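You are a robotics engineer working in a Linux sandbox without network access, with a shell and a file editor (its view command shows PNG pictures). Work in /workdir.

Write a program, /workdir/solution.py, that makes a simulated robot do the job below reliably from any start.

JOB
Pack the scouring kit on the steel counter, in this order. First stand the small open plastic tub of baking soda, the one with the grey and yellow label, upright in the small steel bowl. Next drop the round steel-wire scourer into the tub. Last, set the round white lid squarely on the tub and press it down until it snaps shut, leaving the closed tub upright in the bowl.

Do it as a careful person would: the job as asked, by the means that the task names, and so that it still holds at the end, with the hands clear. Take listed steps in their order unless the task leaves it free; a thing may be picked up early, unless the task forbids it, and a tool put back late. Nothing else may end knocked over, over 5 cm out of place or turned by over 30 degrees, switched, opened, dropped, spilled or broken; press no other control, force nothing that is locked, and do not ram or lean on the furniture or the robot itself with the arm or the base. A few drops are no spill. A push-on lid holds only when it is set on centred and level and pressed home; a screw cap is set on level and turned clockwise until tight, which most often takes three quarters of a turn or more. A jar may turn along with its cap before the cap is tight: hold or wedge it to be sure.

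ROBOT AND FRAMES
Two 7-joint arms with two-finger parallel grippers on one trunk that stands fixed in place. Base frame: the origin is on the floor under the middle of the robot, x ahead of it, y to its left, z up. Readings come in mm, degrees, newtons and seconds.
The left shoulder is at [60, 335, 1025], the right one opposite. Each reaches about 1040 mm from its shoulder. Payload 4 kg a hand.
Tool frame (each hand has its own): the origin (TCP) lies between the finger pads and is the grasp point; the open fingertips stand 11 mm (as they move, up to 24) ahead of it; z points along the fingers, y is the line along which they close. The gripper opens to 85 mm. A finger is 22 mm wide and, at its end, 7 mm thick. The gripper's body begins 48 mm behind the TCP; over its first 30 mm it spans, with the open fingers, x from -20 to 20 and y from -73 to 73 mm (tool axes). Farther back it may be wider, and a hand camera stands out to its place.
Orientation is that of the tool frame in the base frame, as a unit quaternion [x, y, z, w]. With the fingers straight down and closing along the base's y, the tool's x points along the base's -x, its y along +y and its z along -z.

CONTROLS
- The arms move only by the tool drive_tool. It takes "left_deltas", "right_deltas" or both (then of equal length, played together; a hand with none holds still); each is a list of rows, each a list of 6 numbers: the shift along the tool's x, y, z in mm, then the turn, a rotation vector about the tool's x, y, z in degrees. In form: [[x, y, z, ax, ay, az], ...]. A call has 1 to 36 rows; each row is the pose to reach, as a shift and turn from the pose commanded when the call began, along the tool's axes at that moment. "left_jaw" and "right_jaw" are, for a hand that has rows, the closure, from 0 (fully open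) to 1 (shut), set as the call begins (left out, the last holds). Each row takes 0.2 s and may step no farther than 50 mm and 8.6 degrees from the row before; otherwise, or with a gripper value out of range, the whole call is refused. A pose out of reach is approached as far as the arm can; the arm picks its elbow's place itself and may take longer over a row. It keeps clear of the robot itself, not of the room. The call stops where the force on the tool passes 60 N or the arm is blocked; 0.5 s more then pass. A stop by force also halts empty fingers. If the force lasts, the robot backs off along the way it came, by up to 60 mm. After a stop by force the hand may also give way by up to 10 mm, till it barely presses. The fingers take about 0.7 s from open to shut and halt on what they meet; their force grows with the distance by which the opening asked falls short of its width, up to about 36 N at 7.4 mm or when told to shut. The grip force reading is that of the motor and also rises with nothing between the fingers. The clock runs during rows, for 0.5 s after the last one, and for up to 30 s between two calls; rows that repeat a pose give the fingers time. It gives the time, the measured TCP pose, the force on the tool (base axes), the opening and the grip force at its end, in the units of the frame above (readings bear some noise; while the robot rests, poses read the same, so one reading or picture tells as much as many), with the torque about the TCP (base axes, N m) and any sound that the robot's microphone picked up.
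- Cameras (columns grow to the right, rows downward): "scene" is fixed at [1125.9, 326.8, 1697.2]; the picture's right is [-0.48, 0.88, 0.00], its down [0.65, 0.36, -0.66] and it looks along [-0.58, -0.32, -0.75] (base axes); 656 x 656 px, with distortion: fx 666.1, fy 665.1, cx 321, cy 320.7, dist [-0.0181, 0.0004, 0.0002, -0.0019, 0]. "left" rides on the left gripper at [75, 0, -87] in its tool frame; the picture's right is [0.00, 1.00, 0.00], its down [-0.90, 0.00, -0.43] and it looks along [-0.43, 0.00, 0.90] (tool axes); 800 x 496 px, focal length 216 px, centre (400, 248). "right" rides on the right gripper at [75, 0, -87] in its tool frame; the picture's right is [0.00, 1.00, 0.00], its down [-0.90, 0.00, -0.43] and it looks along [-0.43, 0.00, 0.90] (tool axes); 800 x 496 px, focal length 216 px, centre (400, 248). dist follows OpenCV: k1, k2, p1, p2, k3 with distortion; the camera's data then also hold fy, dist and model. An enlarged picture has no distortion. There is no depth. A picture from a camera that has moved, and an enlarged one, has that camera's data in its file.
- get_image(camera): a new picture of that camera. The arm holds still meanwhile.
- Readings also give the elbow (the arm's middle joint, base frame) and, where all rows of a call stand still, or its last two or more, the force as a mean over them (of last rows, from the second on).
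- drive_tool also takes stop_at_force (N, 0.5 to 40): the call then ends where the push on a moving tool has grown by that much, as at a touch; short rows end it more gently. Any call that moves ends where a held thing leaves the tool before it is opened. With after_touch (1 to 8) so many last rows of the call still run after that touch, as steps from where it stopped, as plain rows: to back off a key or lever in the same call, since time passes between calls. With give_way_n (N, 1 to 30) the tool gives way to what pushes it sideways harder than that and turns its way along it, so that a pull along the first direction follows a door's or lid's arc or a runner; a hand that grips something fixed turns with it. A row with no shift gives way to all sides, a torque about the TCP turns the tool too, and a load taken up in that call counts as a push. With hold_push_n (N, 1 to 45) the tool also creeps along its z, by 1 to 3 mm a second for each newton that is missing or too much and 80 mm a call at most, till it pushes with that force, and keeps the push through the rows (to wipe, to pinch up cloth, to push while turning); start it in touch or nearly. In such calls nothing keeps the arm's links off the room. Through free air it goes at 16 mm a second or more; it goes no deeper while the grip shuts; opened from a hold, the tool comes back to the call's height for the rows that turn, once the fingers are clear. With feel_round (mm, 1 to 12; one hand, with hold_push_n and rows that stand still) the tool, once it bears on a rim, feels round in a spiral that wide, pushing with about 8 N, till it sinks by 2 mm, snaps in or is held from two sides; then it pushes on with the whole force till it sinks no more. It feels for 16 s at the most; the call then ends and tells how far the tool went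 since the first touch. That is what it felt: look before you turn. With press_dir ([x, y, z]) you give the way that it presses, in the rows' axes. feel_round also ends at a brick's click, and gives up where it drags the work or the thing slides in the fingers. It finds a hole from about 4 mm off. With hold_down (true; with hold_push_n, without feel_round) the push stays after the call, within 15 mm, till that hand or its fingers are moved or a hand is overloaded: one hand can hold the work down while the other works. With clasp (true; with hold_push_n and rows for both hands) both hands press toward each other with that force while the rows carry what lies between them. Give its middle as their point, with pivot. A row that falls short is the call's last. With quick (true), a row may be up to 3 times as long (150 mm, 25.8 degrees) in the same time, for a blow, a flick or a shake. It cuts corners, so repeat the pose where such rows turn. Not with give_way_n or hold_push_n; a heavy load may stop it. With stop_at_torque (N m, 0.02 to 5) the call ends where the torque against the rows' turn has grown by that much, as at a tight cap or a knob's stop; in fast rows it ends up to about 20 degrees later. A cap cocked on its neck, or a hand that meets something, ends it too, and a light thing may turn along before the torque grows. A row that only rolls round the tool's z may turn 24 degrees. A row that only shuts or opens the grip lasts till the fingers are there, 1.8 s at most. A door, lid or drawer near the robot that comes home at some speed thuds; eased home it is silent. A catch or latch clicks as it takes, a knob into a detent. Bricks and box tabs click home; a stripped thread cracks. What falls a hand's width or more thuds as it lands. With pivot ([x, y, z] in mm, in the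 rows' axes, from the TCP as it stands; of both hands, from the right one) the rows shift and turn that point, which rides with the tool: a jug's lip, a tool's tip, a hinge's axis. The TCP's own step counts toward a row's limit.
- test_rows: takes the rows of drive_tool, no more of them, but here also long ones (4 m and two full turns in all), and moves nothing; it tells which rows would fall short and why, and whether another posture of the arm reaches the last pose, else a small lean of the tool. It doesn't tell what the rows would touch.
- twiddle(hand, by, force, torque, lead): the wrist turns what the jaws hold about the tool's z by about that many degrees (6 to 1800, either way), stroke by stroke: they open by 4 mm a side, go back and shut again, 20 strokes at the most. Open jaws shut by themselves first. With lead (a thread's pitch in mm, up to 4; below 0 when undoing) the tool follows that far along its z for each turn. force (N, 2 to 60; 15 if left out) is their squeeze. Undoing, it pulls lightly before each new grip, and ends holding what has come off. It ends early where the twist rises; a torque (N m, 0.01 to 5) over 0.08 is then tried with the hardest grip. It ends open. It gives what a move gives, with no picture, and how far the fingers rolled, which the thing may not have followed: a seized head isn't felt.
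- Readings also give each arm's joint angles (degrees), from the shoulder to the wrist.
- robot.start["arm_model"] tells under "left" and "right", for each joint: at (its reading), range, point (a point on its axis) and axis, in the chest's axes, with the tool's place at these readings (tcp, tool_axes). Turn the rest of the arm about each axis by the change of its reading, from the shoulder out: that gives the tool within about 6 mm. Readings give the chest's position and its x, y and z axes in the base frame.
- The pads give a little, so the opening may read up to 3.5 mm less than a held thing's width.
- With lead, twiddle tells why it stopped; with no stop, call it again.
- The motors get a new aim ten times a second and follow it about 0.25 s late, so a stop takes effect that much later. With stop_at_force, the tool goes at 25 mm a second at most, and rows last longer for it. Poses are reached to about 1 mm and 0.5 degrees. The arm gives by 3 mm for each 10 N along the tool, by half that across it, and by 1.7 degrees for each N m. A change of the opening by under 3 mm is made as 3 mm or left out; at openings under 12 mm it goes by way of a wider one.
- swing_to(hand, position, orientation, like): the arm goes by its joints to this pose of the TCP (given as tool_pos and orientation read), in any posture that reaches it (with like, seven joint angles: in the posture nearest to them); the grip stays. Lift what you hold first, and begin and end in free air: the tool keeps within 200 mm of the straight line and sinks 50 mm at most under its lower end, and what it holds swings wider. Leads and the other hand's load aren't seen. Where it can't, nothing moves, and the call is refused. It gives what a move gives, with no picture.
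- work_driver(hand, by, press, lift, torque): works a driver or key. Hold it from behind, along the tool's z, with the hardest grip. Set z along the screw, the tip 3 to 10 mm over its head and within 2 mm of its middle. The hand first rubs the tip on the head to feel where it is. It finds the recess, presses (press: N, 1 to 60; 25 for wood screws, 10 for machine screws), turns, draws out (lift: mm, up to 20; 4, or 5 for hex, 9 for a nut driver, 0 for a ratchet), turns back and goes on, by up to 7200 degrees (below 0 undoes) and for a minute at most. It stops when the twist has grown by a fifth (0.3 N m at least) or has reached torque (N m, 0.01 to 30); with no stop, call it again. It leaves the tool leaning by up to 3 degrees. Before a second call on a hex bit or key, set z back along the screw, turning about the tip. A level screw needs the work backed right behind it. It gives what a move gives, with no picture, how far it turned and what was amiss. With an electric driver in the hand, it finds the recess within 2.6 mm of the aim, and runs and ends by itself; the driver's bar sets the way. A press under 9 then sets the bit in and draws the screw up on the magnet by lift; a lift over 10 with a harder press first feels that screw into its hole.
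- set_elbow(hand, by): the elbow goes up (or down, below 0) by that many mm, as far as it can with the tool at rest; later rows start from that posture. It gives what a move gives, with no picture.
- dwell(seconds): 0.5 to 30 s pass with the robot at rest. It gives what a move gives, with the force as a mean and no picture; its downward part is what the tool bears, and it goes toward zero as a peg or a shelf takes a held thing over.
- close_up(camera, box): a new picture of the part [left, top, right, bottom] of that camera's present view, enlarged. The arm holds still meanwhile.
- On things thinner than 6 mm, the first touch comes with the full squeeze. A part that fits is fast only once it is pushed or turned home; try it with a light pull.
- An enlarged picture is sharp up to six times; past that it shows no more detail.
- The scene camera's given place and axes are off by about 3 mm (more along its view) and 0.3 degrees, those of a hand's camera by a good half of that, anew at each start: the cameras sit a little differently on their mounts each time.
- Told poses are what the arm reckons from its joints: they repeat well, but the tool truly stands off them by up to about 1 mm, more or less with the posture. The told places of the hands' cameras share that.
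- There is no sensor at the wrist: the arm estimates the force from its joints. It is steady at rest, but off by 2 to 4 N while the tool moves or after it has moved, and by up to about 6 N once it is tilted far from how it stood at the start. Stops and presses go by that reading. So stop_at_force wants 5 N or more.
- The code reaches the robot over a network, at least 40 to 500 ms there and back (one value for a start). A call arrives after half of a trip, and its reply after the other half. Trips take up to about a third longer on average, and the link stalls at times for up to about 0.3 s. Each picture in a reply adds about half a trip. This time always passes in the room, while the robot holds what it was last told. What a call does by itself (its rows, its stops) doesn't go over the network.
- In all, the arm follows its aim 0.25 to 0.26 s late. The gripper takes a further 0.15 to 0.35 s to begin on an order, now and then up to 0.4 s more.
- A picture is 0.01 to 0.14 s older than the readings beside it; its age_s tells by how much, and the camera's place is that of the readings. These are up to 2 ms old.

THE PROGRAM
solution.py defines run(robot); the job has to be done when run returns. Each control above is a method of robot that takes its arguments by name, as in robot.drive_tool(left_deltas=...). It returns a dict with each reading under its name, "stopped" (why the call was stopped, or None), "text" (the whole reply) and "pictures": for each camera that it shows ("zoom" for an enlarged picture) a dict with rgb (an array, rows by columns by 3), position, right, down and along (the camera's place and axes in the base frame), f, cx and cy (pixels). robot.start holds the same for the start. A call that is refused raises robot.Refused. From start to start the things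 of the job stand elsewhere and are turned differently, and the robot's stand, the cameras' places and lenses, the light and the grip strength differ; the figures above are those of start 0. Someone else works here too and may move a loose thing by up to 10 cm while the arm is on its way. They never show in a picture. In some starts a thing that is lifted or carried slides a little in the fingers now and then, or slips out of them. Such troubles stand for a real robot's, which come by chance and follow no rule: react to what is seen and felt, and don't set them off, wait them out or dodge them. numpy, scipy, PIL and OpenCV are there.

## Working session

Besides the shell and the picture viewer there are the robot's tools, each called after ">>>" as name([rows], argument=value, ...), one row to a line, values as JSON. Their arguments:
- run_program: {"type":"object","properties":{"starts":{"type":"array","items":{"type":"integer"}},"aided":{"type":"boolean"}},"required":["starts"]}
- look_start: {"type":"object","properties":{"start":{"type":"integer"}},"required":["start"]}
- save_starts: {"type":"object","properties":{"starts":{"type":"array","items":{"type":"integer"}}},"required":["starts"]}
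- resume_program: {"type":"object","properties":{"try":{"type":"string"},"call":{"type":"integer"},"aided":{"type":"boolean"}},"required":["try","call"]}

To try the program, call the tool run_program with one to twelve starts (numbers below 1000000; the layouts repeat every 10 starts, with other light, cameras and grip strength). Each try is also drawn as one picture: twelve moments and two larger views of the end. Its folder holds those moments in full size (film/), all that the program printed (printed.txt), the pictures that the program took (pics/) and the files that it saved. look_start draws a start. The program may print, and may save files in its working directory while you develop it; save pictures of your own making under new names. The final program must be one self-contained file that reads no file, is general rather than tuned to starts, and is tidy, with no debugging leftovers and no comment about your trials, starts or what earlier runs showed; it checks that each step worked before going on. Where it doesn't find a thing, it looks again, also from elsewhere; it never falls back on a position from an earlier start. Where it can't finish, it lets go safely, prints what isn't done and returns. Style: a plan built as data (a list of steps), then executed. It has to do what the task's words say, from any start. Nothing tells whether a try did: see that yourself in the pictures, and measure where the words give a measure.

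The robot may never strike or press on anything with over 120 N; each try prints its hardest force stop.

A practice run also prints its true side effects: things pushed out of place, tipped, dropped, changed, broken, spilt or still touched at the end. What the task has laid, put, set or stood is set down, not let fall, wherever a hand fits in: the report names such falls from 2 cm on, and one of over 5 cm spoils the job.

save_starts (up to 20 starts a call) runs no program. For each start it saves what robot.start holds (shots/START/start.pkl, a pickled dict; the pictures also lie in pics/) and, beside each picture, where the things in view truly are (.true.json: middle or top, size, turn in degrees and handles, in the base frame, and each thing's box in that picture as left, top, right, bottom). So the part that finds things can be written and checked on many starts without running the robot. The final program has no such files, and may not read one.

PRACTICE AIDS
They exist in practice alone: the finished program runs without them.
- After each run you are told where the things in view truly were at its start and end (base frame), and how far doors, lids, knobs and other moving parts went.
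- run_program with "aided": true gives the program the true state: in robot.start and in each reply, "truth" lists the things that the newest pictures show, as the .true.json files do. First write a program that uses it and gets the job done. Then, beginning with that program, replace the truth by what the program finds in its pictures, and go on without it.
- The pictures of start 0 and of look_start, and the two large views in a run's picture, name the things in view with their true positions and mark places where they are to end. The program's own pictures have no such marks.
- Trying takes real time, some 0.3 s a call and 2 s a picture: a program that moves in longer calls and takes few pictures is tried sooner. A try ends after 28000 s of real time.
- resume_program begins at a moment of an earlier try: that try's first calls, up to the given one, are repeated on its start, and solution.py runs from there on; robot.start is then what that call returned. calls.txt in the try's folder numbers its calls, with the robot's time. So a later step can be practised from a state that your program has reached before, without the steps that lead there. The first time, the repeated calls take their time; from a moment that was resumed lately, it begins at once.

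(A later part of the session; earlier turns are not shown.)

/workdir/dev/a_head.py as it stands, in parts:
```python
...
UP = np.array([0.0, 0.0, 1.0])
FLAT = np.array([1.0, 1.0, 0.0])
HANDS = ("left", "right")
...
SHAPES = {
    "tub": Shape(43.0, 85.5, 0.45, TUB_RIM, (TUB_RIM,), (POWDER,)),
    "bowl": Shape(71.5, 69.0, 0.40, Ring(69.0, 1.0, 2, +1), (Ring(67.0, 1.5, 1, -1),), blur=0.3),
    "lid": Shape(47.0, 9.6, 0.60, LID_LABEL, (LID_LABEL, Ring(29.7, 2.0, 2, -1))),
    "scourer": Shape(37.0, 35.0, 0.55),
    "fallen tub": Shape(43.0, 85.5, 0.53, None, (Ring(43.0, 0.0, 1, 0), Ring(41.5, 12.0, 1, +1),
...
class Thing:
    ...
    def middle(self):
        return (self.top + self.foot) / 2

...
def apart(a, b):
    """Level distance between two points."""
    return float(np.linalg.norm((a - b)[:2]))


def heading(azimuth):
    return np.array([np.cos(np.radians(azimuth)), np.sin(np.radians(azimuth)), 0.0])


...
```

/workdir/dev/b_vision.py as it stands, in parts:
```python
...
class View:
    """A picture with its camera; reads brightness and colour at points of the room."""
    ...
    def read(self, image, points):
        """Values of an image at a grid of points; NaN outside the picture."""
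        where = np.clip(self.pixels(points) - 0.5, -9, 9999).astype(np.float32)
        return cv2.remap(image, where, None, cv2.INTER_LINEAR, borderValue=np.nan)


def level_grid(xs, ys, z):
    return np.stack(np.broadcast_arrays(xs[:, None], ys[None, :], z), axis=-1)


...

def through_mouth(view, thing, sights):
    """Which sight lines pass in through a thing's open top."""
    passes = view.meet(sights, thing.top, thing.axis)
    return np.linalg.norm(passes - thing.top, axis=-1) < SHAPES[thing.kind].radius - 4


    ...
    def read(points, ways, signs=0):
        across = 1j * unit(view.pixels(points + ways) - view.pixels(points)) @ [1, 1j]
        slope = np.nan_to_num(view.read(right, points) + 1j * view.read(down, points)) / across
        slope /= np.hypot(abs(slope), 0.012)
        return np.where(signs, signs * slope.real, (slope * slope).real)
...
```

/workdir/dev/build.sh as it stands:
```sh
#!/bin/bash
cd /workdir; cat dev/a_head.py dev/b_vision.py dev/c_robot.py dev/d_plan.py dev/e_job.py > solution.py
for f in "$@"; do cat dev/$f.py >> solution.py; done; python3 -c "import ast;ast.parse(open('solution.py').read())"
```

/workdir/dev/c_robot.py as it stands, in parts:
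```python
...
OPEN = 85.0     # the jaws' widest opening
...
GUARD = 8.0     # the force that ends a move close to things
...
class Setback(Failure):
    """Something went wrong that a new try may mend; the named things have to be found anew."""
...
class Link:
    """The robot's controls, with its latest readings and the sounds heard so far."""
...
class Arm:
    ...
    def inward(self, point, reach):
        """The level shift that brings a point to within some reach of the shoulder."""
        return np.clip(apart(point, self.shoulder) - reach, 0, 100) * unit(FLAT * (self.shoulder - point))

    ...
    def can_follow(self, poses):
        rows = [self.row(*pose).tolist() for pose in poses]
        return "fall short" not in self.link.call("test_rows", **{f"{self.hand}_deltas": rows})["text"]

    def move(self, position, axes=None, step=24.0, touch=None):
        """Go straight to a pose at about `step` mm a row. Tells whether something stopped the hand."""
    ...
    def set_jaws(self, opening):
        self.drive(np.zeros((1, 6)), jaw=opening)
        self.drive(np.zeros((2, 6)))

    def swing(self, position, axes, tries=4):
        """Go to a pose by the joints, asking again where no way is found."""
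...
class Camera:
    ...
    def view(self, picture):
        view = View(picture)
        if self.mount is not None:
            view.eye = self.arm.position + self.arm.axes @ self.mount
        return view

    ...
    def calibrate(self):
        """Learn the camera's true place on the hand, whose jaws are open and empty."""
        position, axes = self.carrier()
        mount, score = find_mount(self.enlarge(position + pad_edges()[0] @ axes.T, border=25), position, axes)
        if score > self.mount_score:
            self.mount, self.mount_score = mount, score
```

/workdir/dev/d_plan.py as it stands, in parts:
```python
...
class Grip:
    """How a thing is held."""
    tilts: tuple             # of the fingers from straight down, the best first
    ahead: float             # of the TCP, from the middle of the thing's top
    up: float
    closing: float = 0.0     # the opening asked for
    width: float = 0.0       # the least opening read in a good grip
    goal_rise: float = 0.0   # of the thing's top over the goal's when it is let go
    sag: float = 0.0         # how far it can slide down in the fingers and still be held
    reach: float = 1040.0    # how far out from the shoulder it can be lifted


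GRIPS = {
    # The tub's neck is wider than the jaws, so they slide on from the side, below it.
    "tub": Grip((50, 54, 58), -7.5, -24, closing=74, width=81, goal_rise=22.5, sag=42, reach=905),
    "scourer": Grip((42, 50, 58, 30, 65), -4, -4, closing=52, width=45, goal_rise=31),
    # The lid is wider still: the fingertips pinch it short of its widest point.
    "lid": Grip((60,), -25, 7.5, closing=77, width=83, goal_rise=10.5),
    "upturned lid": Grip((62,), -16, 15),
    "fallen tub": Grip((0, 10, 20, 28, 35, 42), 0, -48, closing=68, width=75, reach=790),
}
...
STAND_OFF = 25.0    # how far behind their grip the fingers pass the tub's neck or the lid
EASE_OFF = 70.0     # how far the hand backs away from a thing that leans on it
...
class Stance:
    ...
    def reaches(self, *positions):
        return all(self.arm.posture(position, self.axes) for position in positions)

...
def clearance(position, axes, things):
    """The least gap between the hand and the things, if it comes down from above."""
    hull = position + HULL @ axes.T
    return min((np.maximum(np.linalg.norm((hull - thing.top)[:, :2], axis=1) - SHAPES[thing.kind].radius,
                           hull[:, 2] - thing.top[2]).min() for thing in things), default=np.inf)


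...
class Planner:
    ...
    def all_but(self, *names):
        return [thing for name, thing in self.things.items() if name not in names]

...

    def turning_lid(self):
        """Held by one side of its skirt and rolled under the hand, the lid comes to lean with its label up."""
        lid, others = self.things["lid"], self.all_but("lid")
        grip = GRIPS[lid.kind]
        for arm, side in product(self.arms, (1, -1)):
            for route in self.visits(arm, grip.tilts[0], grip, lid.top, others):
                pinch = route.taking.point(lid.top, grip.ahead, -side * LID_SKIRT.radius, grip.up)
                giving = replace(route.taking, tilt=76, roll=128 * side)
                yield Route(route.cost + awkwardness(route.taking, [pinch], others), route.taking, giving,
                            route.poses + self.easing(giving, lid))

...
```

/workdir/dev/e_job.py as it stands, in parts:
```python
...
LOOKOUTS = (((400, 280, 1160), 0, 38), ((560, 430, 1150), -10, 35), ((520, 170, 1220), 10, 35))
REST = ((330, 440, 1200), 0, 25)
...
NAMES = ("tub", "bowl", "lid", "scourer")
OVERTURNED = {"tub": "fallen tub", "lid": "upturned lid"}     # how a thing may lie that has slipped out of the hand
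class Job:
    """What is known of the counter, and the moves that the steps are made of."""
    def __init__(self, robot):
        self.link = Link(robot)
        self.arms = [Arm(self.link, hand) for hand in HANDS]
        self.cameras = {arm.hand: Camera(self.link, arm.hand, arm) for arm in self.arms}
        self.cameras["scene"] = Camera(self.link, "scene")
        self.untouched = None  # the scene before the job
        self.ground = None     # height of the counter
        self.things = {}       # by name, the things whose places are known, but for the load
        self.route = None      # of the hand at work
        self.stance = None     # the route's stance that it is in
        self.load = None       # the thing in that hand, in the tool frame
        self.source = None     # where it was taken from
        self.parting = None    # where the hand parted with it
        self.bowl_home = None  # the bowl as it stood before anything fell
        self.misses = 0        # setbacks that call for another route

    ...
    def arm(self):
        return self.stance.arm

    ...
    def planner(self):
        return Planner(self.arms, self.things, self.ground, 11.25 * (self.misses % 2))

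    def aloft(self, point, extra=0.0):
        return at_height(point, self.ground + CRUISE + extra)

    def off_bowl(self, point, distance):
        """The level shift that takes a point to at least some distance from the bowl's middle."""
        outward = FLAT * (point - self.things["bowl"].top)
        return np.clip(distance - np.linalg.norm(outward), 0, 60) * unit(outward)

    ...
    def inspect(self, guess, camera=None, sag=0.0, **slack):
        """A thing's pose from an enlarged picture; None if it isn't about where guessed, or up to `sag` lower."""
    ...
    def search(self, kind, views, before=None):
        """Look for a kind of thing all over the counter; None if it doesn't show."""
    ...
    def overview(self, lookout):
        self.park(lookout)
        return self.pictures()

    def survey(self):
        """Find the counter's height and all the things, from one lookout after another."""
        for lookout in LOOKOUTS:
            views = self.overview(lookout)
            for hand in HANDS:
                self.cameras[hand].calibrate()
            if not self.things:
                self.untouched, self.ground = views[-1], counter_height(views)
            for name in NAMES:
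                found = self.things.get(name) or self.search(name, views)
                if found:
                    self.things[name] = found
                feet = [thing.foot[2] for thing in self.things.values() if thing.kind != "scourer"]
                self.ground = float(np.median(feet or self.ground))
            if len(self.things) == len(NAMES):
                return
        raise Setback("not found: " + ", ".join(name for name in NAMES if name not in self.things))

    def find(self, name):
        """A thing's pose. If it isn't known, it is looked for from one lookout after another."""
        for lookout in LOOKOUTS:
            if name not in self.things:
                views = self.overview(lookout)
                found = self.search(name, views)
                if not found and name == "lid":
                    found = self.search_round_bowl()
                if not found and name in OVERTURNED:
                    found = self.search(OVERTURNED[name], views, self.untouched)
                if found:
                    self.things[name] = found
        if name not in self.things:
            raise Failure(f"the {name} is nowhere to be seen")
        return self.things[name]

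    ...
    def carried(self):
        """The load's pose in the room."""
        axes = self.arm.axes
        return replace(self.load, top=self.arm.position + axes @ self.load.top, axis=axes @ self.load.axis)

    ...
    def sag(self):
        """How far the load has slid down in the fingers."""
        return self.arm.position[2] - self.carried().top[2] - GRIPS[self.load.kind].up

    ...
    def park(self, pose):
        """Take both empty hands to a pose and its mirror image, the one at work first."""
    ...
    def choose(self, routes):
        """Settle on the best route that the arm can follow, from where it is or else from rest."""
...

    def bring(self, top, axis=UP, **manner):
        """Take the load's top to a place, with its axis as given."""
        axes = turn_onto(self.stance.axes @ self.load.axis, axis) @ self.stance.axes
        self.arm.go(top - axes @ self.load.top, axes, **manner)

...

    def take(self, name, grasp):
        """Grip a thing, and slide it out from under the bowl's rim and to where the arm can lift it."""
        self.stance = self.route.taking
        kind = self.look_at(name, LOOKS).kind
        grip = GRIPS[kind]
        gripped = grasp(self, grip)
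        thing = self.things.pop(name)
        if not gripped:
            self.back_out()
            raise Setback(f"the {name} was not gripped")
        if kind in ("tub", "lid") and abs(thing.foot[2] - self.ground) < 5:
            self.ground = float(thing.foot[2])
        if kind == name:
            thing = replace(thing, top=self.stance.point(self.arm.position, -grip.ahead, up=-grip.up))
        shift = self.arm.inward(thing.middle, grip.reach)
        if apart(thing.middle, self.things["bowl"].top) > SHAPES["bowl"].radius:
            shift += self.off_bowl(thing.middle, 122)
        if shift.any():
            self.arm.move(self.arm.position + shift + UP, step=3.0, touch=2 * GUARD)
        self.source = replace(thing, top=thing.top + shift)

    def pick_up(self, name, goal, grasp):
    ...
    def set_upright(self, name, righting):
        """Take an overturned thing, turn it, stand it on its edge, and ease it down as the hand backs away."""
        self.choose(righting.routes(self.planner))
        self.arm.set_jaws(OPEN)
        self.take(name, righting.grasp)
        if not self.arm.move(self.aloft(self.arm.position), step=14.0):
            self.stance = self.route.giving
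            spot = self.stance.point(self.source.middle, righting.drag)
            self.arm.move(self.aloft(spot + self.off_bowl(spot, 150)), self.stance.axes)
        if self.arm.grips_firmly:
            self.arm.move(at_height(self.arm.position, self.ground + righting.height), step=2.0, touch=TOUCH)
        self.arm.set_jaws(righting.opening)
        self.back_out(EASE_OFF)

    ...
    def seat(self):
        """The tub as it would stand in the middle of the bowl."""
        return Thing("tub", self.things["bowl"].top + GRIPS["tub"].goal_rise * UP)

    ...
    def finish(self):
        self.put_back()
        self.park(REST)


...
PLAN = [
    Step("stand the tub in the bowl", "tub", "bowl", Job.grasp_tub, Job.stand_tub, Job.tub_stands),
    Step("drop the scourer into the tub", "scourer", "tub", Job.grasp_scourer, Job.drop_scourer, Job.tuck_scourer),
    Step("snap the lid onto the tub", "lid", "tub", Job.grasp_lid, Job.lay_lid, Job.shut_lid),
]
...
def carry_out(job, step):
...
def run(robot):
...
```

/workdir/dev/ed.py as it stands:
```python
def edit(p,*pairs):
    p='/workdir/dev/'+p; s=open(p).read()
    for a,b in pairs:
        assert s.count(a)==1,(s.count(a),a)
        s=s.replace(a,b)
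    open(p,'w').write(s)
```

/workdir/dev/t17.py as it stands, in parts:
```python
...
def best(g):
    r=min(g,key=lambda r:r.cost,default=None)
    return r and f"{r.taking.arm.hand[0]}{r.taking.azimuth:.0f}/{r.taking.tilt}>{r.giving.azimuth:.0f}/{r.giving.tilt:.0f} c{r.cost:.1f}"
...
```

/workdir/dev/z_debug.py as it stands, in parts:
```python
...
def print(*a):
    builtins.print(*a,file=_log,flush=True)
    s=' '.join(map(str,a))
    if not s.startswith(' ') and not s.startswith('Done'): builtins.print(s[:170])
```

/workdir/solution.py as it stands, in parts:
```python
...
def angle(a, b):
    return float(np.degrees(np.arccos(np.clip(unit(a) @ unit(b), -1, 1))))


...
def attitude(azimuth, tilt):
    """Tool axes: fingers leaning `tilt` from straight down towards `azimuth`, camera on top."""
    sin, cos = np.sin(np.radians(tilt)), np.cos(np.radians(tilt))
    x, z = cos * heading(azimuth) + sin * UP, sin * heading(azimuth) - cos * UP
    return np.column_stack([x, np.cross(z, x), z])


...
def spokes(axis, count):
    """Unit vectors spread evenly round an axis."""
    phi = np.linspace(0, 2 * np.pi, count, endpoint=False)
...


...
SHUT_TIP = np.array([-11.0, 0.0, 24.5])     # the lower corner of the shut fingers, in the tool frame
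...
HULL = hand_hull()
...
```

View /workdir/v.png

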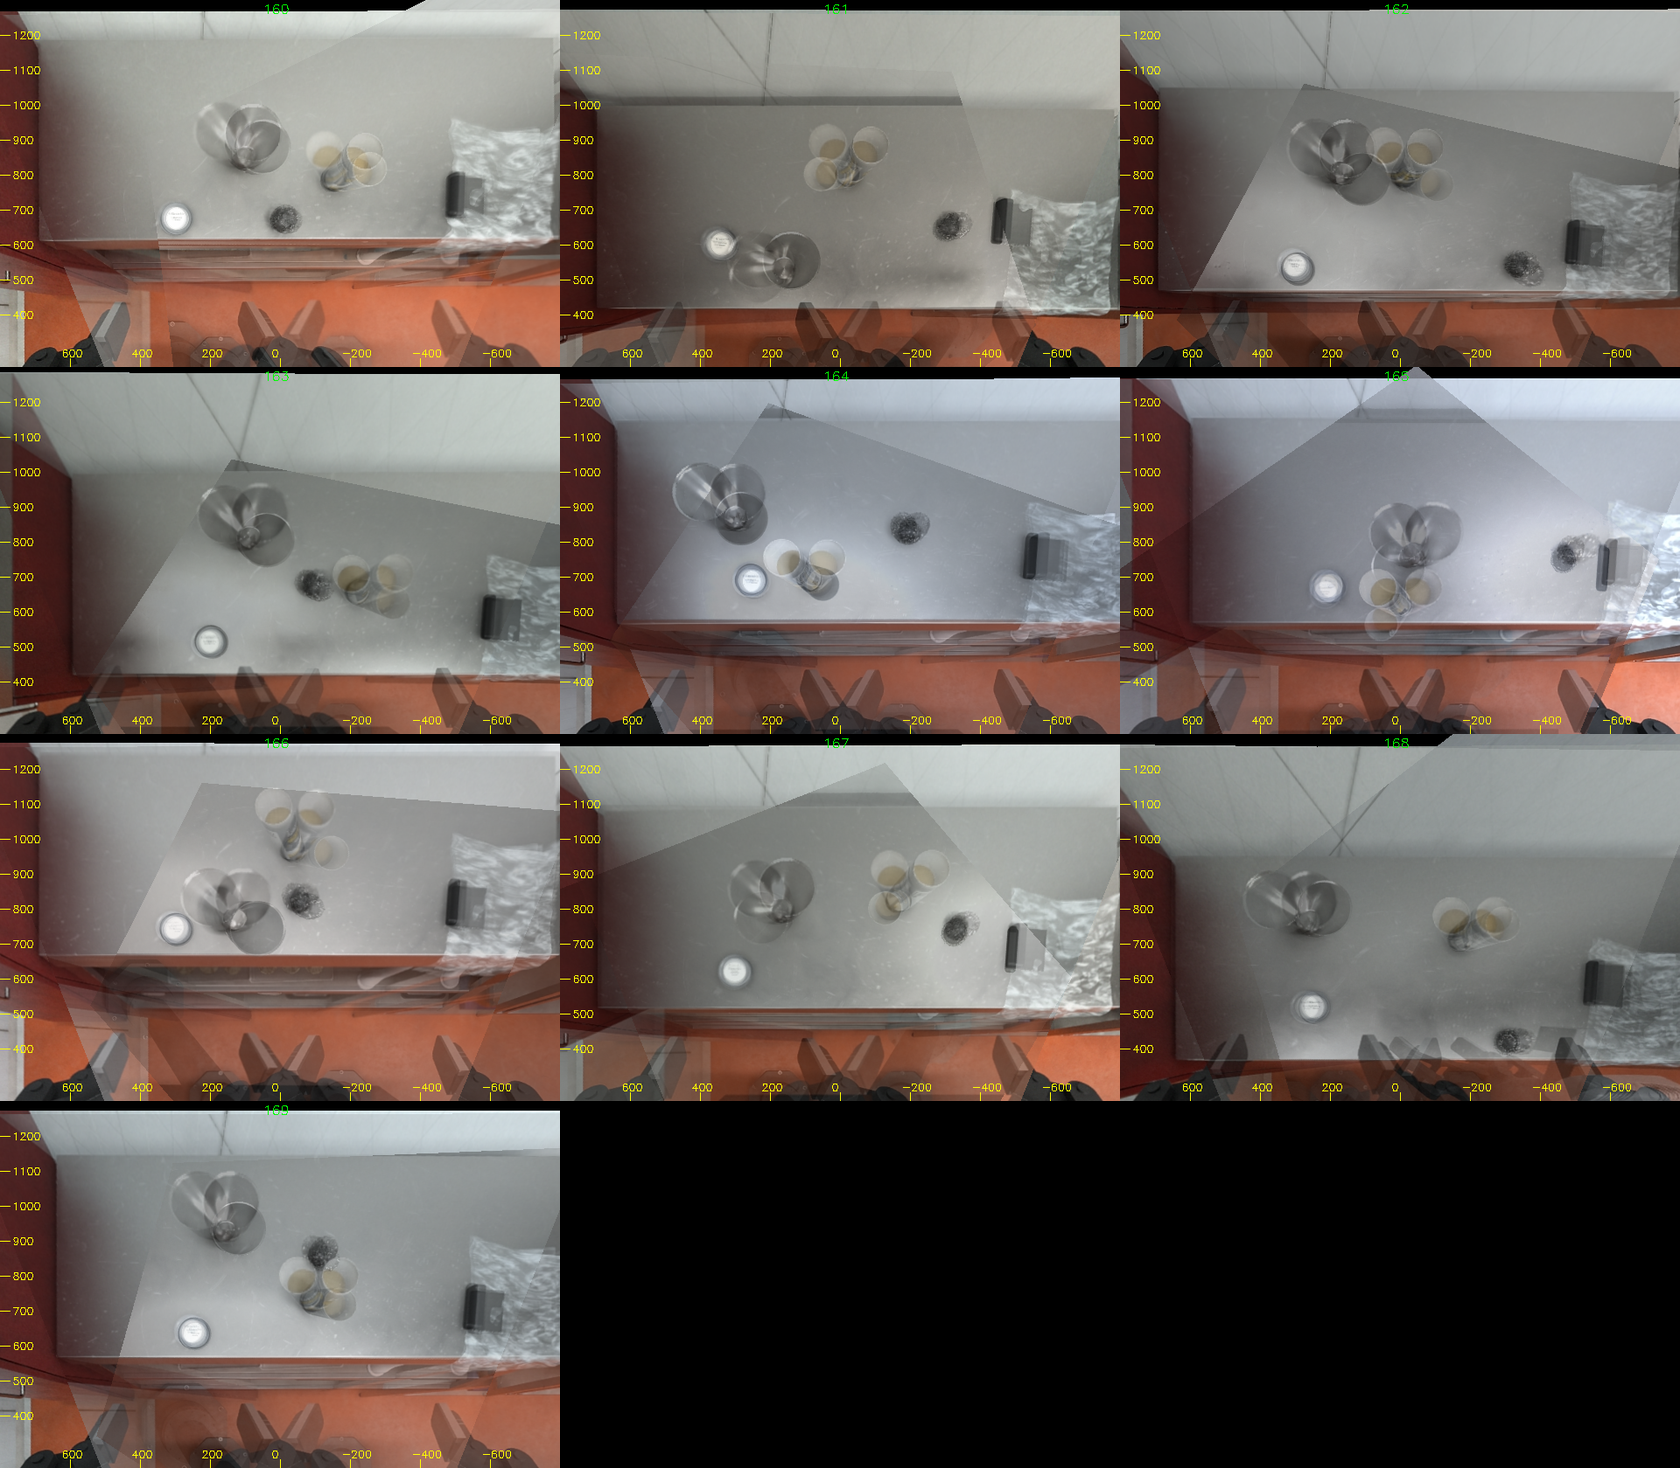

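```bash
cd /workdir && cat dev/ed.py
cat > dev/t33.py <<'EOF'
import sys,glob,json,re,numpy as np
from PIL import Image
ns={}; exec(open('/workdir/dev/a_head.py').read()+open('/workdir/dev/b_vision.py').read(),ns); globals().update(ns)
def load(f):
    p=json.load(open(f[:-3]+'json')); p['rgb']=np.array(Image.open(f).convert('RGB')); return View(p)
def front_edge(views, ground, nearest):
    xs, ys = np.arange(200.0, nearest, 4.0), np.arange(-450.0, 451.0, 10.0)
    steps = [np.gradient(view.read(view.bright, level_grid(xs, ys, ground)), axis=0) for view in views]
    s=gaussian_filter1d(np.sqrt(abs(np.nan_to_num(steps).mean(axis=2))).sum(axis=0),1)
    i=s.argmax(); rest=s[abs(xs-xs[i])>30]
    return float(xs[i]), s[i]/rest.max()
E=[615,420,470,420,570,570,670,520,370,570]; N=[667,534,539,513,690,620,748,625,421,639]
for d in sorted(sum((glob.glob(f'/workdir/runs/{p}_start*') for p in ('098','099','116','120','121')),[])):
    fs=sorted(glob.glob(d+'/pics/*.png')); i=[k for k,f in enumerate(fs) if f.endswith('_left.png')][1]
    views=[load(f) for f in fs[i:i+3]]; L=int(d[-1])
    e,m=front_edge(views,804.,N[L]); print(f'{d[-3:]}:{e-E[L]:+.0f}({m:.2f})',end=' ')
EOF
python3 dev/t33.py
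```

```text
def edit(p,*pairs):
    p='/workdir/dev/'+p; s=open(p).read()
    for a,b in pairs:
        assert s.count(a)==1,(s.count(a),a)
        s=s.replace(a,b)
    open(p,'w').write(s)
100:+5(1.52) 101:-4(1.56) 102:-2(1.29) 103:+0(2.27) 104:-2(1.53) 105:-2(1.28) 106:-2(1.31) 107:+0(1.45) 108:-2(1.19) 109:+2(1.59) 110:+5(1.30) 111:+0(1.42) 112:-2(1.27) 113:+0(1.74) 114:+2(1.68) 115:-2(1.74) 116:-2(1.48) 117:-4(1.56) 118:+2(1.38) 119:-2(1.66) 120:+5(1.42) 121:+0(1.55) 122:-14(1.72) 123:+0(1.82) 124:-2(1.61) 125:+2(1.61) 126:-2(1.57) 127:+0(1.37) 128:-2(1.95) 129:-2(1.94) 130:+5(1.75) 131:-4(1.35) 132:+2(1.38) 133:-4(1.33) 134:-2(1.71) 135:+2(1.29) 136:-6(1.39) 137:+0(1.43) 138:+2(1.48) 139:-6(1.51) 140:+5(1.07) 141:+0(1.55) 142:+2(1.36) 143:-4(1.25) 144:-2(1.48) 145:-2(1.63) 149:-2(1.46) 159:-2(1.77) 160:+1(1.65) 161:+0(1.62) 162:-6(1.79) 163:+0(1.56) 164:-2(1.27) 165:-2(1.23) 166:-2(1.71) 167:-4(1.63) 168:-2(2.08) 169:-2(1.53) 170:+5(1.65) 171:+0(1.41) 
```

```bash
cd /workdir && cp -r dev dev_121 && python3 - <<'EOF'
import sys; sys.path.insert(0,'dev')
from ed import edit
import subprocess
print(subprocess.run("grep -n 'class Planner\\|class Job\\|def counter_height\\|class Grip' dev/*_*.py | grep -v solution",shell=True,capture_output=True,text=True).stdout)
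edit('b_vision.py',('''def through_mouth(''','''def counter_edge(views, ground, nearest):
    """How far ahead the counter begins: the crosswise line, short of the nearest thing, that all views show best."""
    xs, ys = np.arange(200.0, nearest, 4.0), np.arange(-450.0, 451.0, 10.0)
    steps = [np.gradient(view.read(view.bright, level_grid(xs, ys, ground)), axis=0) for view in views]
    lines = np.sqrt(abs(np.nan_to_num(steps).mean(axis=2))).sum(axis=0)
    return float(xs[gaussian_filter1d(lines, 1).argmax()])


def through_mouth('''))
edit('d_plan.py',
('''    reach: float = 1040.0    # how far out from the shoulder it can be lifted
''','''    reach: float = 1040.0    # how far out from the shoulder it can be lifted
    margin: float = 0.0      # how far in from the counter's edge it is best lifted, lest it fall to the floor
'''),
('sag=42, reach=905)','sag=42, reach=905, margin=240)'),
('width=83, goal_rise=10.5)','width=83, goal_rise=10.5, margin=180)'),
('Grip((62,), -16, 15)','Grip((62,), -16, 15, margin=180)'),
('width=75, reach=790)','width=75, reach=790, margin=180)'),
('''    def turning_lid(self):''','''    def inland(self, stance, thing, edge):
        """The shift that takes a gripped thing in from the counter's edge, as far as it and the hand have room."""
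        grip, tcp, others = GRIPS[thing.kind], stance.arm.position, self.all_but()

        def room(shift):
            gap = min(apart(thing.middle + shift, other.top) - SHAPES[other.kind].radius for other in others)
            return min(gap - SHAPES[thing.kind].radius, clearance(tcp + shift, stance.axes, others), 20)

        def free(shift):
            return (all(room(share * shift) >= room(0 * shift) for share in (0.25, 0.5, 0.75, 1))
                    and not stance.arm.inward(thing.middle + shift, grip.reach).any()
                    and stance.reaches(tcp + shift, self.aloft(tcp + shift)))

        def cost(shift):
            return max(edge + grip.margin - thing.middle[0] - shift[0], 0) + 0.45 * np.linalg.norm(shift)

        shifts = [length * heading(way) for length, way in product(range(20, 141, 20), range(-60, 61, 15))]
        return min([0 * UP, *filter(free, shifts)], key=cost)

    def turning_lid(self):'''))
edit('e_job.py',
('''        self.things = {}       # by name''','''        self.edge = None       # how far ahead it begins
        self.things = {}       # by name'''),
('''            if len(self.things) == len(NAMES):
''','''            if len(self.things) == len(NAMES):
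                self.edge = counter_edge(views, self.ground, min(thing.top[0] for thing in self.things.values()))
'''),
('''"""Find the counter's height and all the things, from one lookout after another."""''','''"""Find the counter and all the things on it, from one lookout after another."""'''),
('''self.search(OVERTURNED[name], views, self.untouched)''','''self.search(OVERTURNED[name], views, self.untouched) or self.search(OVERTURNED[name], views)'''),
('''    def bring(self, top''','''    def line_up(self, routes):
        """Swing to the start of the best route that the arm can follow from there, where its wrist is untwisted."""
        for route in sorted(routes, key=lambda route: route.cost)[:10]:
            self.park(REST)
            self.route, self.stance = route, route.taking
            self.arm.swing(*route.poses[0], above=40.0)
            if self.arm.can_follow(route.poses):
                return
        raise Setback("no hand reaches there")

    def bring(self, top'''),
('''        self.choose(righting.routes(self.planner))''','''        self.line_up(righting.routes(self.planner))'''),
('''    def take(self, name, grasp):
        """Grip a thing, and slide it out from under the bowl's rim and to where the arm can lift it."""''','''    def slide(self, shift):
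        """Slide the gripped thing along the counter."""
        origin = self.arm.position
        if shift.any():
            self.arm.move(origin + shift + UP, step=3.0, touch=2 * GUARD)
        self.source = replace(self.source, top=self.source.top + FLAT * (self.arm.position - origin))

    def take(self, name, grasp):
        """Grip a thing and slide it to where it can be lifted: in reach, clear of the bowl and the counter's edge."""'''),
('''        shift = self.arm.inward(thing.middle, grip.reach)
        if apart(thing.middle, self.things["bowl"].top) > SHAPES["bowl"].radius:
            shift += self.off_bowl(thing.middle, 122)
        if shift.any():
            self.arm.move(self.arm.position + shift + UP, step=3.0, touch=2 * GUARD)
        self.source = replace(thing, top=thing.top + shift)
''','''        self.source = thing
        if apart(thing.middle, self.things["bowl"].top) > SHAPES["bowl"].radius:
            self.slide(self.arm.inward(thing.middle, grip.reach) + self.off_bowl(thing.middle, 122))
            self.slide(self.planner.inland(self.stance, self.source, self.edge))
'''))
EOF
grep -n "def swing" -A 12 dev/c_robot.py; grep -n "misses\|self.source" dev/e_job.py
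```

```text
dev/b_vision.py:121:def counter_height(views):
dev/d_plan.py:6:class Grip:
dev/d_plan.py:110:class Planner:
dev/e_job.py:14:class Job:

125:    def swing(self, position, axes, tries=4):
126-        """Go to a pose by the joints, asking again where no way is found."""
127-        try:
128-            self.link.call("swing_to", hand=self.hand, position=position.tolist(), like=self.posture(position, axes),
129-                           orientation=Rotation.from_matrix(axes).as_quat().tolist())
130-        except Setback:
131-            if tries == 1:
132-                raise
133-            self.swing(position, axes, tries - 1)
134-
135-
136-class Camera:
137-    """A camera that is fixed in the room or rides on an arm."""
29:        self.source = None     # where it was taken from
32:        self.misses = 0        # setbacks that call for another route
44:        return Planner(self.arms, self.things, self.ground, 11.25 * (self.misses % 2))
317:        self.source = replace(self.source, top=self.source.top + FLAT * (self.arm.position - origin))
333:        self.source = thing
336:            self.slide(self.planner.inland(self.stance, self.source, self.edge))
344:        self.hold(self.source)
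357:            spot = self.stance.point(self.source.middle, righting.drag)
378:            place = self.source.top - self.stance.axes @ self.load.top
575:        self.misses += not isinstance(setback, Lost)
```

```bash
cd /workdir && python3 - <<'EOF'
import sys; sys.path.insert(0,'dev')
from ed import edit
edit('e_job.py',
('''            self.park(REST)
            self.route, self.stance = route, route.taking
            self.arm.swing(*route.poses[0], above=40.0)
            if self.arm.can_follow(route.poses):
                return
''','''            start = route.poses[0][0] + 40 * UP
            if route.taking.reaches(start):
                self.park(REST)
                self.route, self.stance = route, route.taking
                self.arm.swing(start, self.stance.axes)
                if self.arm.can_follow(route.poses):
                    return
'''))
EOF
dev/build.sh; awk 'length>120{print FILENAME": "FNR}' solution.py; cat dev/z_debug.py | head -60; for r in 098_start107 098_start108 098_start109 098_start111 116_start128 099_start115 099_start118; do echo $r $(grep get_image runs/$r/calls.txt | awk '{print $1}' | tr '\n' ' '); done
```

```text
# ---------------- dev only
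np.set_printoptions(precision=1, suppress=True, linewidth=170)
_N = {'baking soda tub': 'tub', 'small steel bowl': 'bowl', 'steel scourer': 'scourer', 'lid': 'lid'}
_N0=dict(_N)
TRUTH = {}; _N['tub/cap']='lid'; _n = [0]; _last=[None]
_call = Link.call
def _dcall(self, control, **a):
    r = _call(self, control, **a); _n[0] += 1
    for t in r.get('truth') or []:
        if t['name'] in _N: TRUTH[_N[t['name']]] = t
    if control == 'drive_tool' and (r.get('stopped') or r.get('heard') or 'hold_push_n' in a):
        h = 'left' if 'left_deltas' in a else 'right'
        print(f'   [{_n[0]}] stop', r[h + '_tool_pos'], 'F', r[h + '_contact_force'], 'w', r[h + '_grip_width'], r[h + '_grip_force'], str(r.get('stopped')).split('hand): ')[-1][:200 if 'hold_push_n' in a else 40], r.get('heard') or '')
    return r
Link.call = _dcall
def _tr(kind):
    t = TRUTH.get(kind.split()[-1])
    return None if not t else (np.array(t['centre'], float), t.get('tilt'), t.get('top_z'))
def _rep(fit):
    def w(view, guess, **s):
        f = fit(view, guess, **s); t = _tr(guess.kind); mid = (f.top + f.foot) / 2
        print(f'   [{_n[0]}] see {guess.kind} {f.support:.2f}', mid, 'lean', np.degrees(f.axis[:2]) if f.lean<45 else round(bearing(f.axis)), *(('err', mid - t[0], 'tilt', t[1], t[2] or '') if t else ()))
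        return f
    return w
_ll=leaning_lid
def leaning_lid(v,b):
    f=_ll(v,b); print('leaning?',round(f.support,2),round(bearing(f.top-b.top))); return f
fit_rings=_rep(fit_rings); fit_scourer=_rep(fit_scourer); fit_fallen=_rep(fit_fallen)
def _wrap(name, after):
    fn = getattr(Job, name)
    def w(self, *a, **k):
        r = fn(self, *a, **k); after(self, *a); return r
    setattr(Job, name, w)
def _st(self, *a): r=self.route; print(f' [{_n[0]}] route', r.taking.arm.hand, np.array([r.taking.azimuth, r.taking.tilt, r.taking.roll]), np.array([r.giving.azimuth, r.giving.tilt, r.giving.roll]), 'cost', round(r.cost,1), 'ground', round(self.ground, 1))
_wrap('choose', _st)
_cf=Arm.can_follow
def _dcf(self,p):
    r=_cf(self,p)
    if not r: print('unreachable',self.hand,self.link.readings['text'][:120])
    return r
Arm.can_follow=_dcf
_sb=Job.see_bowl
def _dsb(self): print('   see_bowl'); _sb(self)
Job.see_bowl=_dsb
_wrap('see_load', lambda s: print('     load', s.load.top @ s.arm.axes.T @ np.array([heading(s.stance.azimuth), s.stance.axes[:,1], UP]).T, 'w', s.arm.width, 'gf', s.link.readings[s.arm.hand + '_grip_force']))

_wrap('square_lid', lambda s,l,t: print('squared: off',l.top-t.top,'tilt',np.degrees(l.axis-t.axis)[:2]))
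_wrap('press_lid', lambda s,l,f,n: print(' pressed' if f==36 else 'pressed',f,'tip off',s.arm.position+s.arm.axes@SHUT_TIP-l.top))
_cj=Job.close_jaws
def _dcj(s,g):
    s.arm.set_jaws(g.closing); w=s.arm.width; print(' ' if w>=g.width else 'pinch',w,s.link.readings[s.arm.hand+'_grip_force'],TRUTH.get('lid',{}).get('yaw'),s.stance.azimuth); return _cj(s,g)
Job.close_jaws=_dcj
_wrap('let_go', lambda s: print('     let go w',s.arm.width))
_cal=Camera.calibrate
def _dcal(self): _cal(self); print('   mount',self.name,self.mount,round(float(self.mount_score),2))
Camera.calibrate=_dcal
_bp=bare_powder
def bare_powder(v,t):
098_start107 3 4 5 47 48 49 87 88 89 147 148 149
098_start108 3 4 5 38 39 40 79 80 81 179 180 181 207 208 209
098_start109 3 4 5 37 38 39 78 79 80
098_start111 3 4 5 39 40 41 79 80 81 185 186 187
116_start128 3 4 5 38 39 40 78 79 80 136 137 138
099_start115 3 4 5 106 107 108 134 135 136 171 172 173 218 219 220 274 275 276
099_start118 3 4 5 47 48 49 153 154 155 192 193 194 238 239 240 266 267 268
```

```bash
cd /workdir && cat > dev/z_light.py <<'EOF'


# ---------------- dev only
np.set_printoptions(precision=0, suppress=True, linewidth=170)
_call = Link.call; _n=[0]
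def _dcall(self, control, **a):
    r = _call(self, control, **a); _n[0]+=1
    if control == 'drive_tool':
        h = 'left' if 'left_deltas' in a else 'right'
        if 'left the' in str(r.get('stopped')) or 'out of reach' in r['text']:
            print(f'   [{_n[0]}]', r[h + '_tool_pos'], 'SHORT' if 'out of reach' in r['text'] else 'LEFT TOOL', np.array(r[h+'_joint angles']))
    return r
Link.call = _dcall
def _j(s): return np.array(s.link.readings[s.arm.hand+'_joint angles'])
_sl=Job.slide
def _dsl(s,shift):
    a=s.source.middle; _sl(s,shift)
    if shift.any(): print(f'   [{_n[0]}] slide',s.source.kind,a[:2],'+',shift[:2],'->',s.source.middle[:2],'edge',s.edge,'az',s.stance.azimuth,'F',s.link.readings[s.arm.hand+'_contact_force'],'stop' if s.link.readings.get('stopped') else '')
Job.slide=_dsl
_lu=Job.line_up
def _dlu(s,routes):
    _lu(s,routes); r=s.route; print(f'   [{_n[0]}] lined up',s.arm.hand,np.array([r.taking.azimuth,r.taking.tilt,r.taking.roll]),np.array([r.giving.azimuth,r.giving.tilt,r.giving.roll]),round(r.cost,1),_j(s))
Job.line_up=_dlu
_cf=Arm.can_follow
def _dcf(self,p):
    r=_cf(self,p)
    if not r: print('   unreachable',self.hand,self.link.readings['text'][:130].replace('\n',' '))
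    return r
Arm.can_follow=_dcf
_bo=Job.back_out
def _dbo(s,d=STAND_OFF):
    if d==EASE_OFF: print(f'   [{_n[0]}] easing off at',s.arm.position,_j(s),'elbow z',s.link.readings[s.arm.hand+'_elbow'][2])
    _bo(s,d)
Job.back_out=_dbo
_se=Job.see_load
_seen=set()
def _dse(s):
    _se(s)
    if id(s.source) not in _seen and s.load.kind!='scourer':
        _seen.add(id(s.source)); c=s.carried(); print('   load',c.kind,'lean',round(c.lean,1),'sag',round(s.sag(),1),'w',s.arm.width)
Job.see_load=_dse
_fi=Job.find
def _dfi(s,name):
    new=name not in s.things; t=_fi(s,name)
    if new: print(f'   [{_n[0]}] found',t.kind,t.middle,round(t.support,2))
    return t
Job.find=_dfi
EOF
cat > dev/q21.py <<'EOF'
def run(robot):
    import json,glob; from PIL import Image
    job=Job(robot); job.ground=804.
    for arm in job.arms: arm.set_jaws(OPEN)
    views=job.overview(LOOKOUTS[0])
    for h in HANDS: job.cameras[h].calibrate()
    fs=sum((glob.glob(f'/workdir/runs/{p}_start*/pics/007_scene.json') for p in ('098','099','116','120','121','12[4-9]','13[0-9]')),[])
    ref=min(fs,key=lambda f:np.linalg.norm(np.array(json.load(open(f))['position'])-views[-1].eye)); print(ref)
    d=json.load(open(ref)); d['rgb']=np.array(Image.open(ref[:-4]+'png').convert('RGB')); job.untouched=View(d)
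    job.edge=[615,420,470,420,570,570,670,520,370,570][int(ref.split('/pics')[0][-1])]
    job.find('bowl')
    tub=job.inspect(job.seat(),job.cameras['left']) or job.inspect(job.seat(),job.cameras['scene'])
    if tub: job.things['tub']=tub; step=PLAN[2]
    else: job.find('lid'); job.find('scourer'); step=PLAN[0]
    try: carry_out(job,step); print('DONE')
    except Failure as f: print('FAILED',f)
    job.finish()
EOF
dev/build.sh z_light q21
```

```text
(no output)
```

>>> resume_program(try="121_start168", call=189)

```text
start 168: the program ran to its end; ended at 726 s after 357 calls; force stops 0; side effects: tub/cap was dropped, not set down; picture: runs/123_start168/film.png
truly, at the start (base frame, mm): baking soda tub middle [712.0, -172.0, 847.0], turned 130.0 degrees; small steel bowl middle [762.0, 263.0, 839.0], turned -17.0 degrees; steel scourer middle [421.0, -304.0, 822.0], turned 135.0 degrees; lid middle [518.0, 250.0, 809.0], turned -90.0 degrees
truly, at the end (base frame, mm): baking soda tub middle [757.0, 264.0, 853.0], turned -176.0 degrees; small steel bowl middle [758.0, 264.0, 839.0], turned -17.0 degrees; steel scourer middle [758.0, 264.0, 869.0]
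/workdir/runs/121_start168/pics/007_scene.json
   [13] found bowl [755. 266. 839.] 0.92
   [33] found upturned lid [719. 409. 809.] 1.0
Setting the upturned lid right.
   [37] lined up left [-11.  62.   0.] [-11.  76. 128.] 0.7 [-58.  31. -45. 120.  38. -20.  -3.]
   [56] easing off at [765. 415. 883.] [-11.  56.  13. 108.  33. -68. 110.] elbow z 1257.0
   [92] found upturned lid [726. 520. 809.] 1.0
Setting the upturned lid right.
   [96] lined up left [34. 62.  0.] [  34.   76. -128.] 0.4 [ 25.  28.  34. 117. -47. -22.  17.]
   [111] [739.6, 473.6, 933.0] LEFT TOOL [ 18.  44.  26. 106. -47. -25.  12.]
   [114] easing off at [740. 474. 883.] [ 16.  49.  22. 106. -42. -31.   6.] elbow z 1298.0
   [150] found upturned lid [728. 508. 809.] 1.0
Setting the upturned lid right.
   [154] lined up left [34. 62.  0.] [  34.   76. -128.] 0.5 [ 37.  33.  49. 117. -38. -16.   3.]
   [173] easing off at [767. 533. 883.] [ -12.   58.  -11.  103.  -32.  -63. -109.] elbow z 1250.0
   [197] found upturned lid [816.  12. 809.] 1.0
Setting the upturned lid right.
   [201] lined up right [34. 62.  0.] [ 34.  76. 128.] 0.3 [  4.  39. -22.  94.  23. -12.  -5.]
   [220] easing off at [854.  35. 883.] [ -8.  86. -68.  74.  -2. -29. -55.] elbow z 1060.1
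FAILED the lid is nowhere to be seen
```

>>> resume_program(try="121_start168", call=235)

```text
start 168: the program ran to its end; ended at 650 s after 182 calls; force stops 0; side effects: none; picture: runs/124_start168/film.png
truly, at the start (base frame, mm): baking soda tub middle [712.0, -172.0, 847.0], turned 130.0 degrees; small steel bowl middle [762.0, 263.0, 839.0], turned -17.0 degrees; steel scourer middle [421.0, -304.0, 822.0], turned 135.0 degrees; lid middle [518.0, 250.0, 809.0], turned -90.0 degrees
truly, at the end (base frame, mm): baking soda tub middle [758.0, 263.0, 853.0], turned -176.0 degrees; small steel bowl middle [758.0, 263.0, 839.0], turned -17.0 degrees; steel scourer middle [759.0, 264.0, 869.0]
/workdir/runs/121_start168/pics/007_scene.json
   [13] found bowl [755. 266. 839.] 0.91
   [45] found upturned lid [833. 516. 809.] 1.0
Setting the upturned lid right.
   [49] lined up left [11. 62.  0.] [ 11.  76. 128.] 0.1 [-20.  33.  -6. 103.   4. -17.   1.]
   [68] easing off at [879. 525. 882.] [ 13.  73.  51.  86.  11. -48.  72.] elbow z 1145.0
   [104] found upturned lid [775. 542. 809.] 1.0
Setting the upturned lid right.
   [108] lined up left [11. 62.  0.] [ 11.  76. 128.] 0.2 [-30.  29. -12. 112.  13. -22.  -3.]
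   [127] easing off at [821. 550. 882.] [  8.  67.  44.  97.  12. -58.  83.] elbow z 1184.2
   [136] found lid [753. 532. 807.] 1.0
   load lid lean 0.2 sag 0.3 w 85.1
DONE
```

>>> resume_program(try="098_start109", call=39)

```text
start 109: the program ran to its end; ended at 239 s after 111 calls; force stops 0; side effects: none; picture: runs/125_start109/film.png
truly, at the start (base frame, mm): baking soda tub middle [731.0, -91.0, 847.0], turned -61.0 degrees; small steel bowl middle [928.0, 161.0, 839.0], turned 102.0 degrees; steel scourer middle [853.0, -106.0, 822.0], turned -32.0 degrees; lid middle [639.0, 250.0, 809.0], turned -90.0 degrees
truly, at the end (base frame, mm): baking soda tub middle [923.0, 162.0, 853.0], turned 3.0 degrees; small steel bowl middle [923.0, 161.0, 839.0], turned 103.0 degrees; steel scourer middle [853.0, -106.0, 822.0], turned -32.0 degrees
/workdir/runs/098_start109/pics/007_scene.json
   [13] found bowl [923. 161. 841.] 0.9
   [19] found lid [640. 249. 806.] 1.0
   [23] found scourer [ 848. -110.  822.] 0.82
   [39] found fallen tub [ 625. -154.  844.] 0.75
Setting the fallen tub right.
   [43] lined up left [-60.  20.  97.] [-56.  74.   0.] 1.9 [ 10.  53. -73.  65.  54.  73.  86.]
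   [55] slide fallen tub [ 629. -151.] + [85. 85.] -> [714. -66.] edge 570 az -60 F [0.4, -0.6, -2.5] 
   [60] easing off at [714. -66. 845.] [-14.  82. -58.  90.  36. -20.  38.] elbow z 1092.1
   [69] found tub [712. -68. 843.] 1.12
   [90] slide tub [715. -67.] + [87. 50.] -> [802. -17.] edge 570 az -33.75 F [2.4, -3.4, -2.0] 
   load tub lean 3.0 sag -0.7 w 82.3
DONE
```

```bash
cd /workdir; dev/build.sh; cat > dev/t34.py <<'EOF'
import numpy as np
exec(open('/workdir/solution.py').read())
np.set_printoptions(precision=2,suppress=True)
def axes(t,r): return attitude(0,t)@Rotation.from_euler('z',r,degrees=True).as_matrix()
H=HULL.copy(); H[(H[:,2]>-40),1]*=0.3; H[(H[:,2]<=-40)&(H[:,2]>=-78)&(abs(H[:,1])>70),1]*=0.75
for t0 in (62,68,72):
    A=axes(t0,0); tip=A@SHUT_TIP
    # lid in world with tcp at origin, side=+1: pinch at across=-R
    floor_c=tip+44.9*heading(-90)-1.5*UP
    pts=np.concatenate([floor_c+47*spokes(UP,32)+z*UP for z in (-2,7.6)])@A
    n=UP@A
    print('t0',t0,'hull low at taking',((H@A.T)[:,2].min()-tip[2]+3.5).round(1))
    res=[]
    for t in range(40,100,2):
        for r in range(90,181,4):
            B=axes(t,r); lean=angle(-(B@n),UP); low=(pts@B.T)[:,2].min(); hl=(H@B.T)[:,2].min()
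            res.append((lean,t,r,low,hl))
    print(' now',[np.array(x) for x in res if x[1]==76 and x[2]==126])
    for gap in (8,0,-10,-20):
        print(' gap',gap,np.array(min(x for x in res if x[4]-x[3]>=gap)))
EOF
python3 dev/t34.py; sed -n 240,250p runs/123_start168/calls.txt; head -3 runs/123_start168/calls.txt
```

```text
t0 62 hull low at taking 9.4
 now [array([ 67.05,  76.  , 126.  , -80.52, -51.37])]
 gap 8 [ 57.72  66.   154.   -61.73 -53.05]
 gap 0 [ 55.65  64.   166.   -53.06 -51.25]
 gap -10 [ 51.8   68.   166.   -49.9  -59.31]
 gap -20 [ 48.89  74.   158.   -52.39 -69.71]
t0 68 hull low at taking 4.7
 now [array([ 64.01,  76.  , 126.  , -79.68, -51.37])]
 gap 8 [ 52.94  62.   162.   -55.66 -46.81]
 gap 0 [ 50.73  66.   158.   -56.18 -54.24]
 gap -10 [ 47.02  66.   170.   -45.72 -55.2 ]
 gap -20 [ 43.69  74.   158.   -49.97 -69.71]
t0 72 hull low at taking -3.6
 now [array([ 62.12,  76.  , 126.  , -79.15, -51.37])]
 gap 8 [ 49.86  60.   166.   -52.16 -42.94]
 gap 0 [ 47.01  62.   170.   -47.36 -47.01]
 gap -10 [ 43.71  68.   162.   -49.21 -58.98]
 gap -20 [ 40.41  70.   166.   -43.65 -63.23]
240 357.7 s drive_tool
241 360.6 s drive_tool
242 367.9 s drive_tool
243 375.8 s drive_tool
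244 377.0 s drive_tool
245 378.1 s drive_tool
246 382.3 s drive_tool
247 384.4 s drive_tool
248 385.8 s drive_tool
249 392.6 s swing_to
250 395.6 s swing_to
1 8.9 s swing_to
2 17.7 s swing_to
3 17.8 s get_image
```

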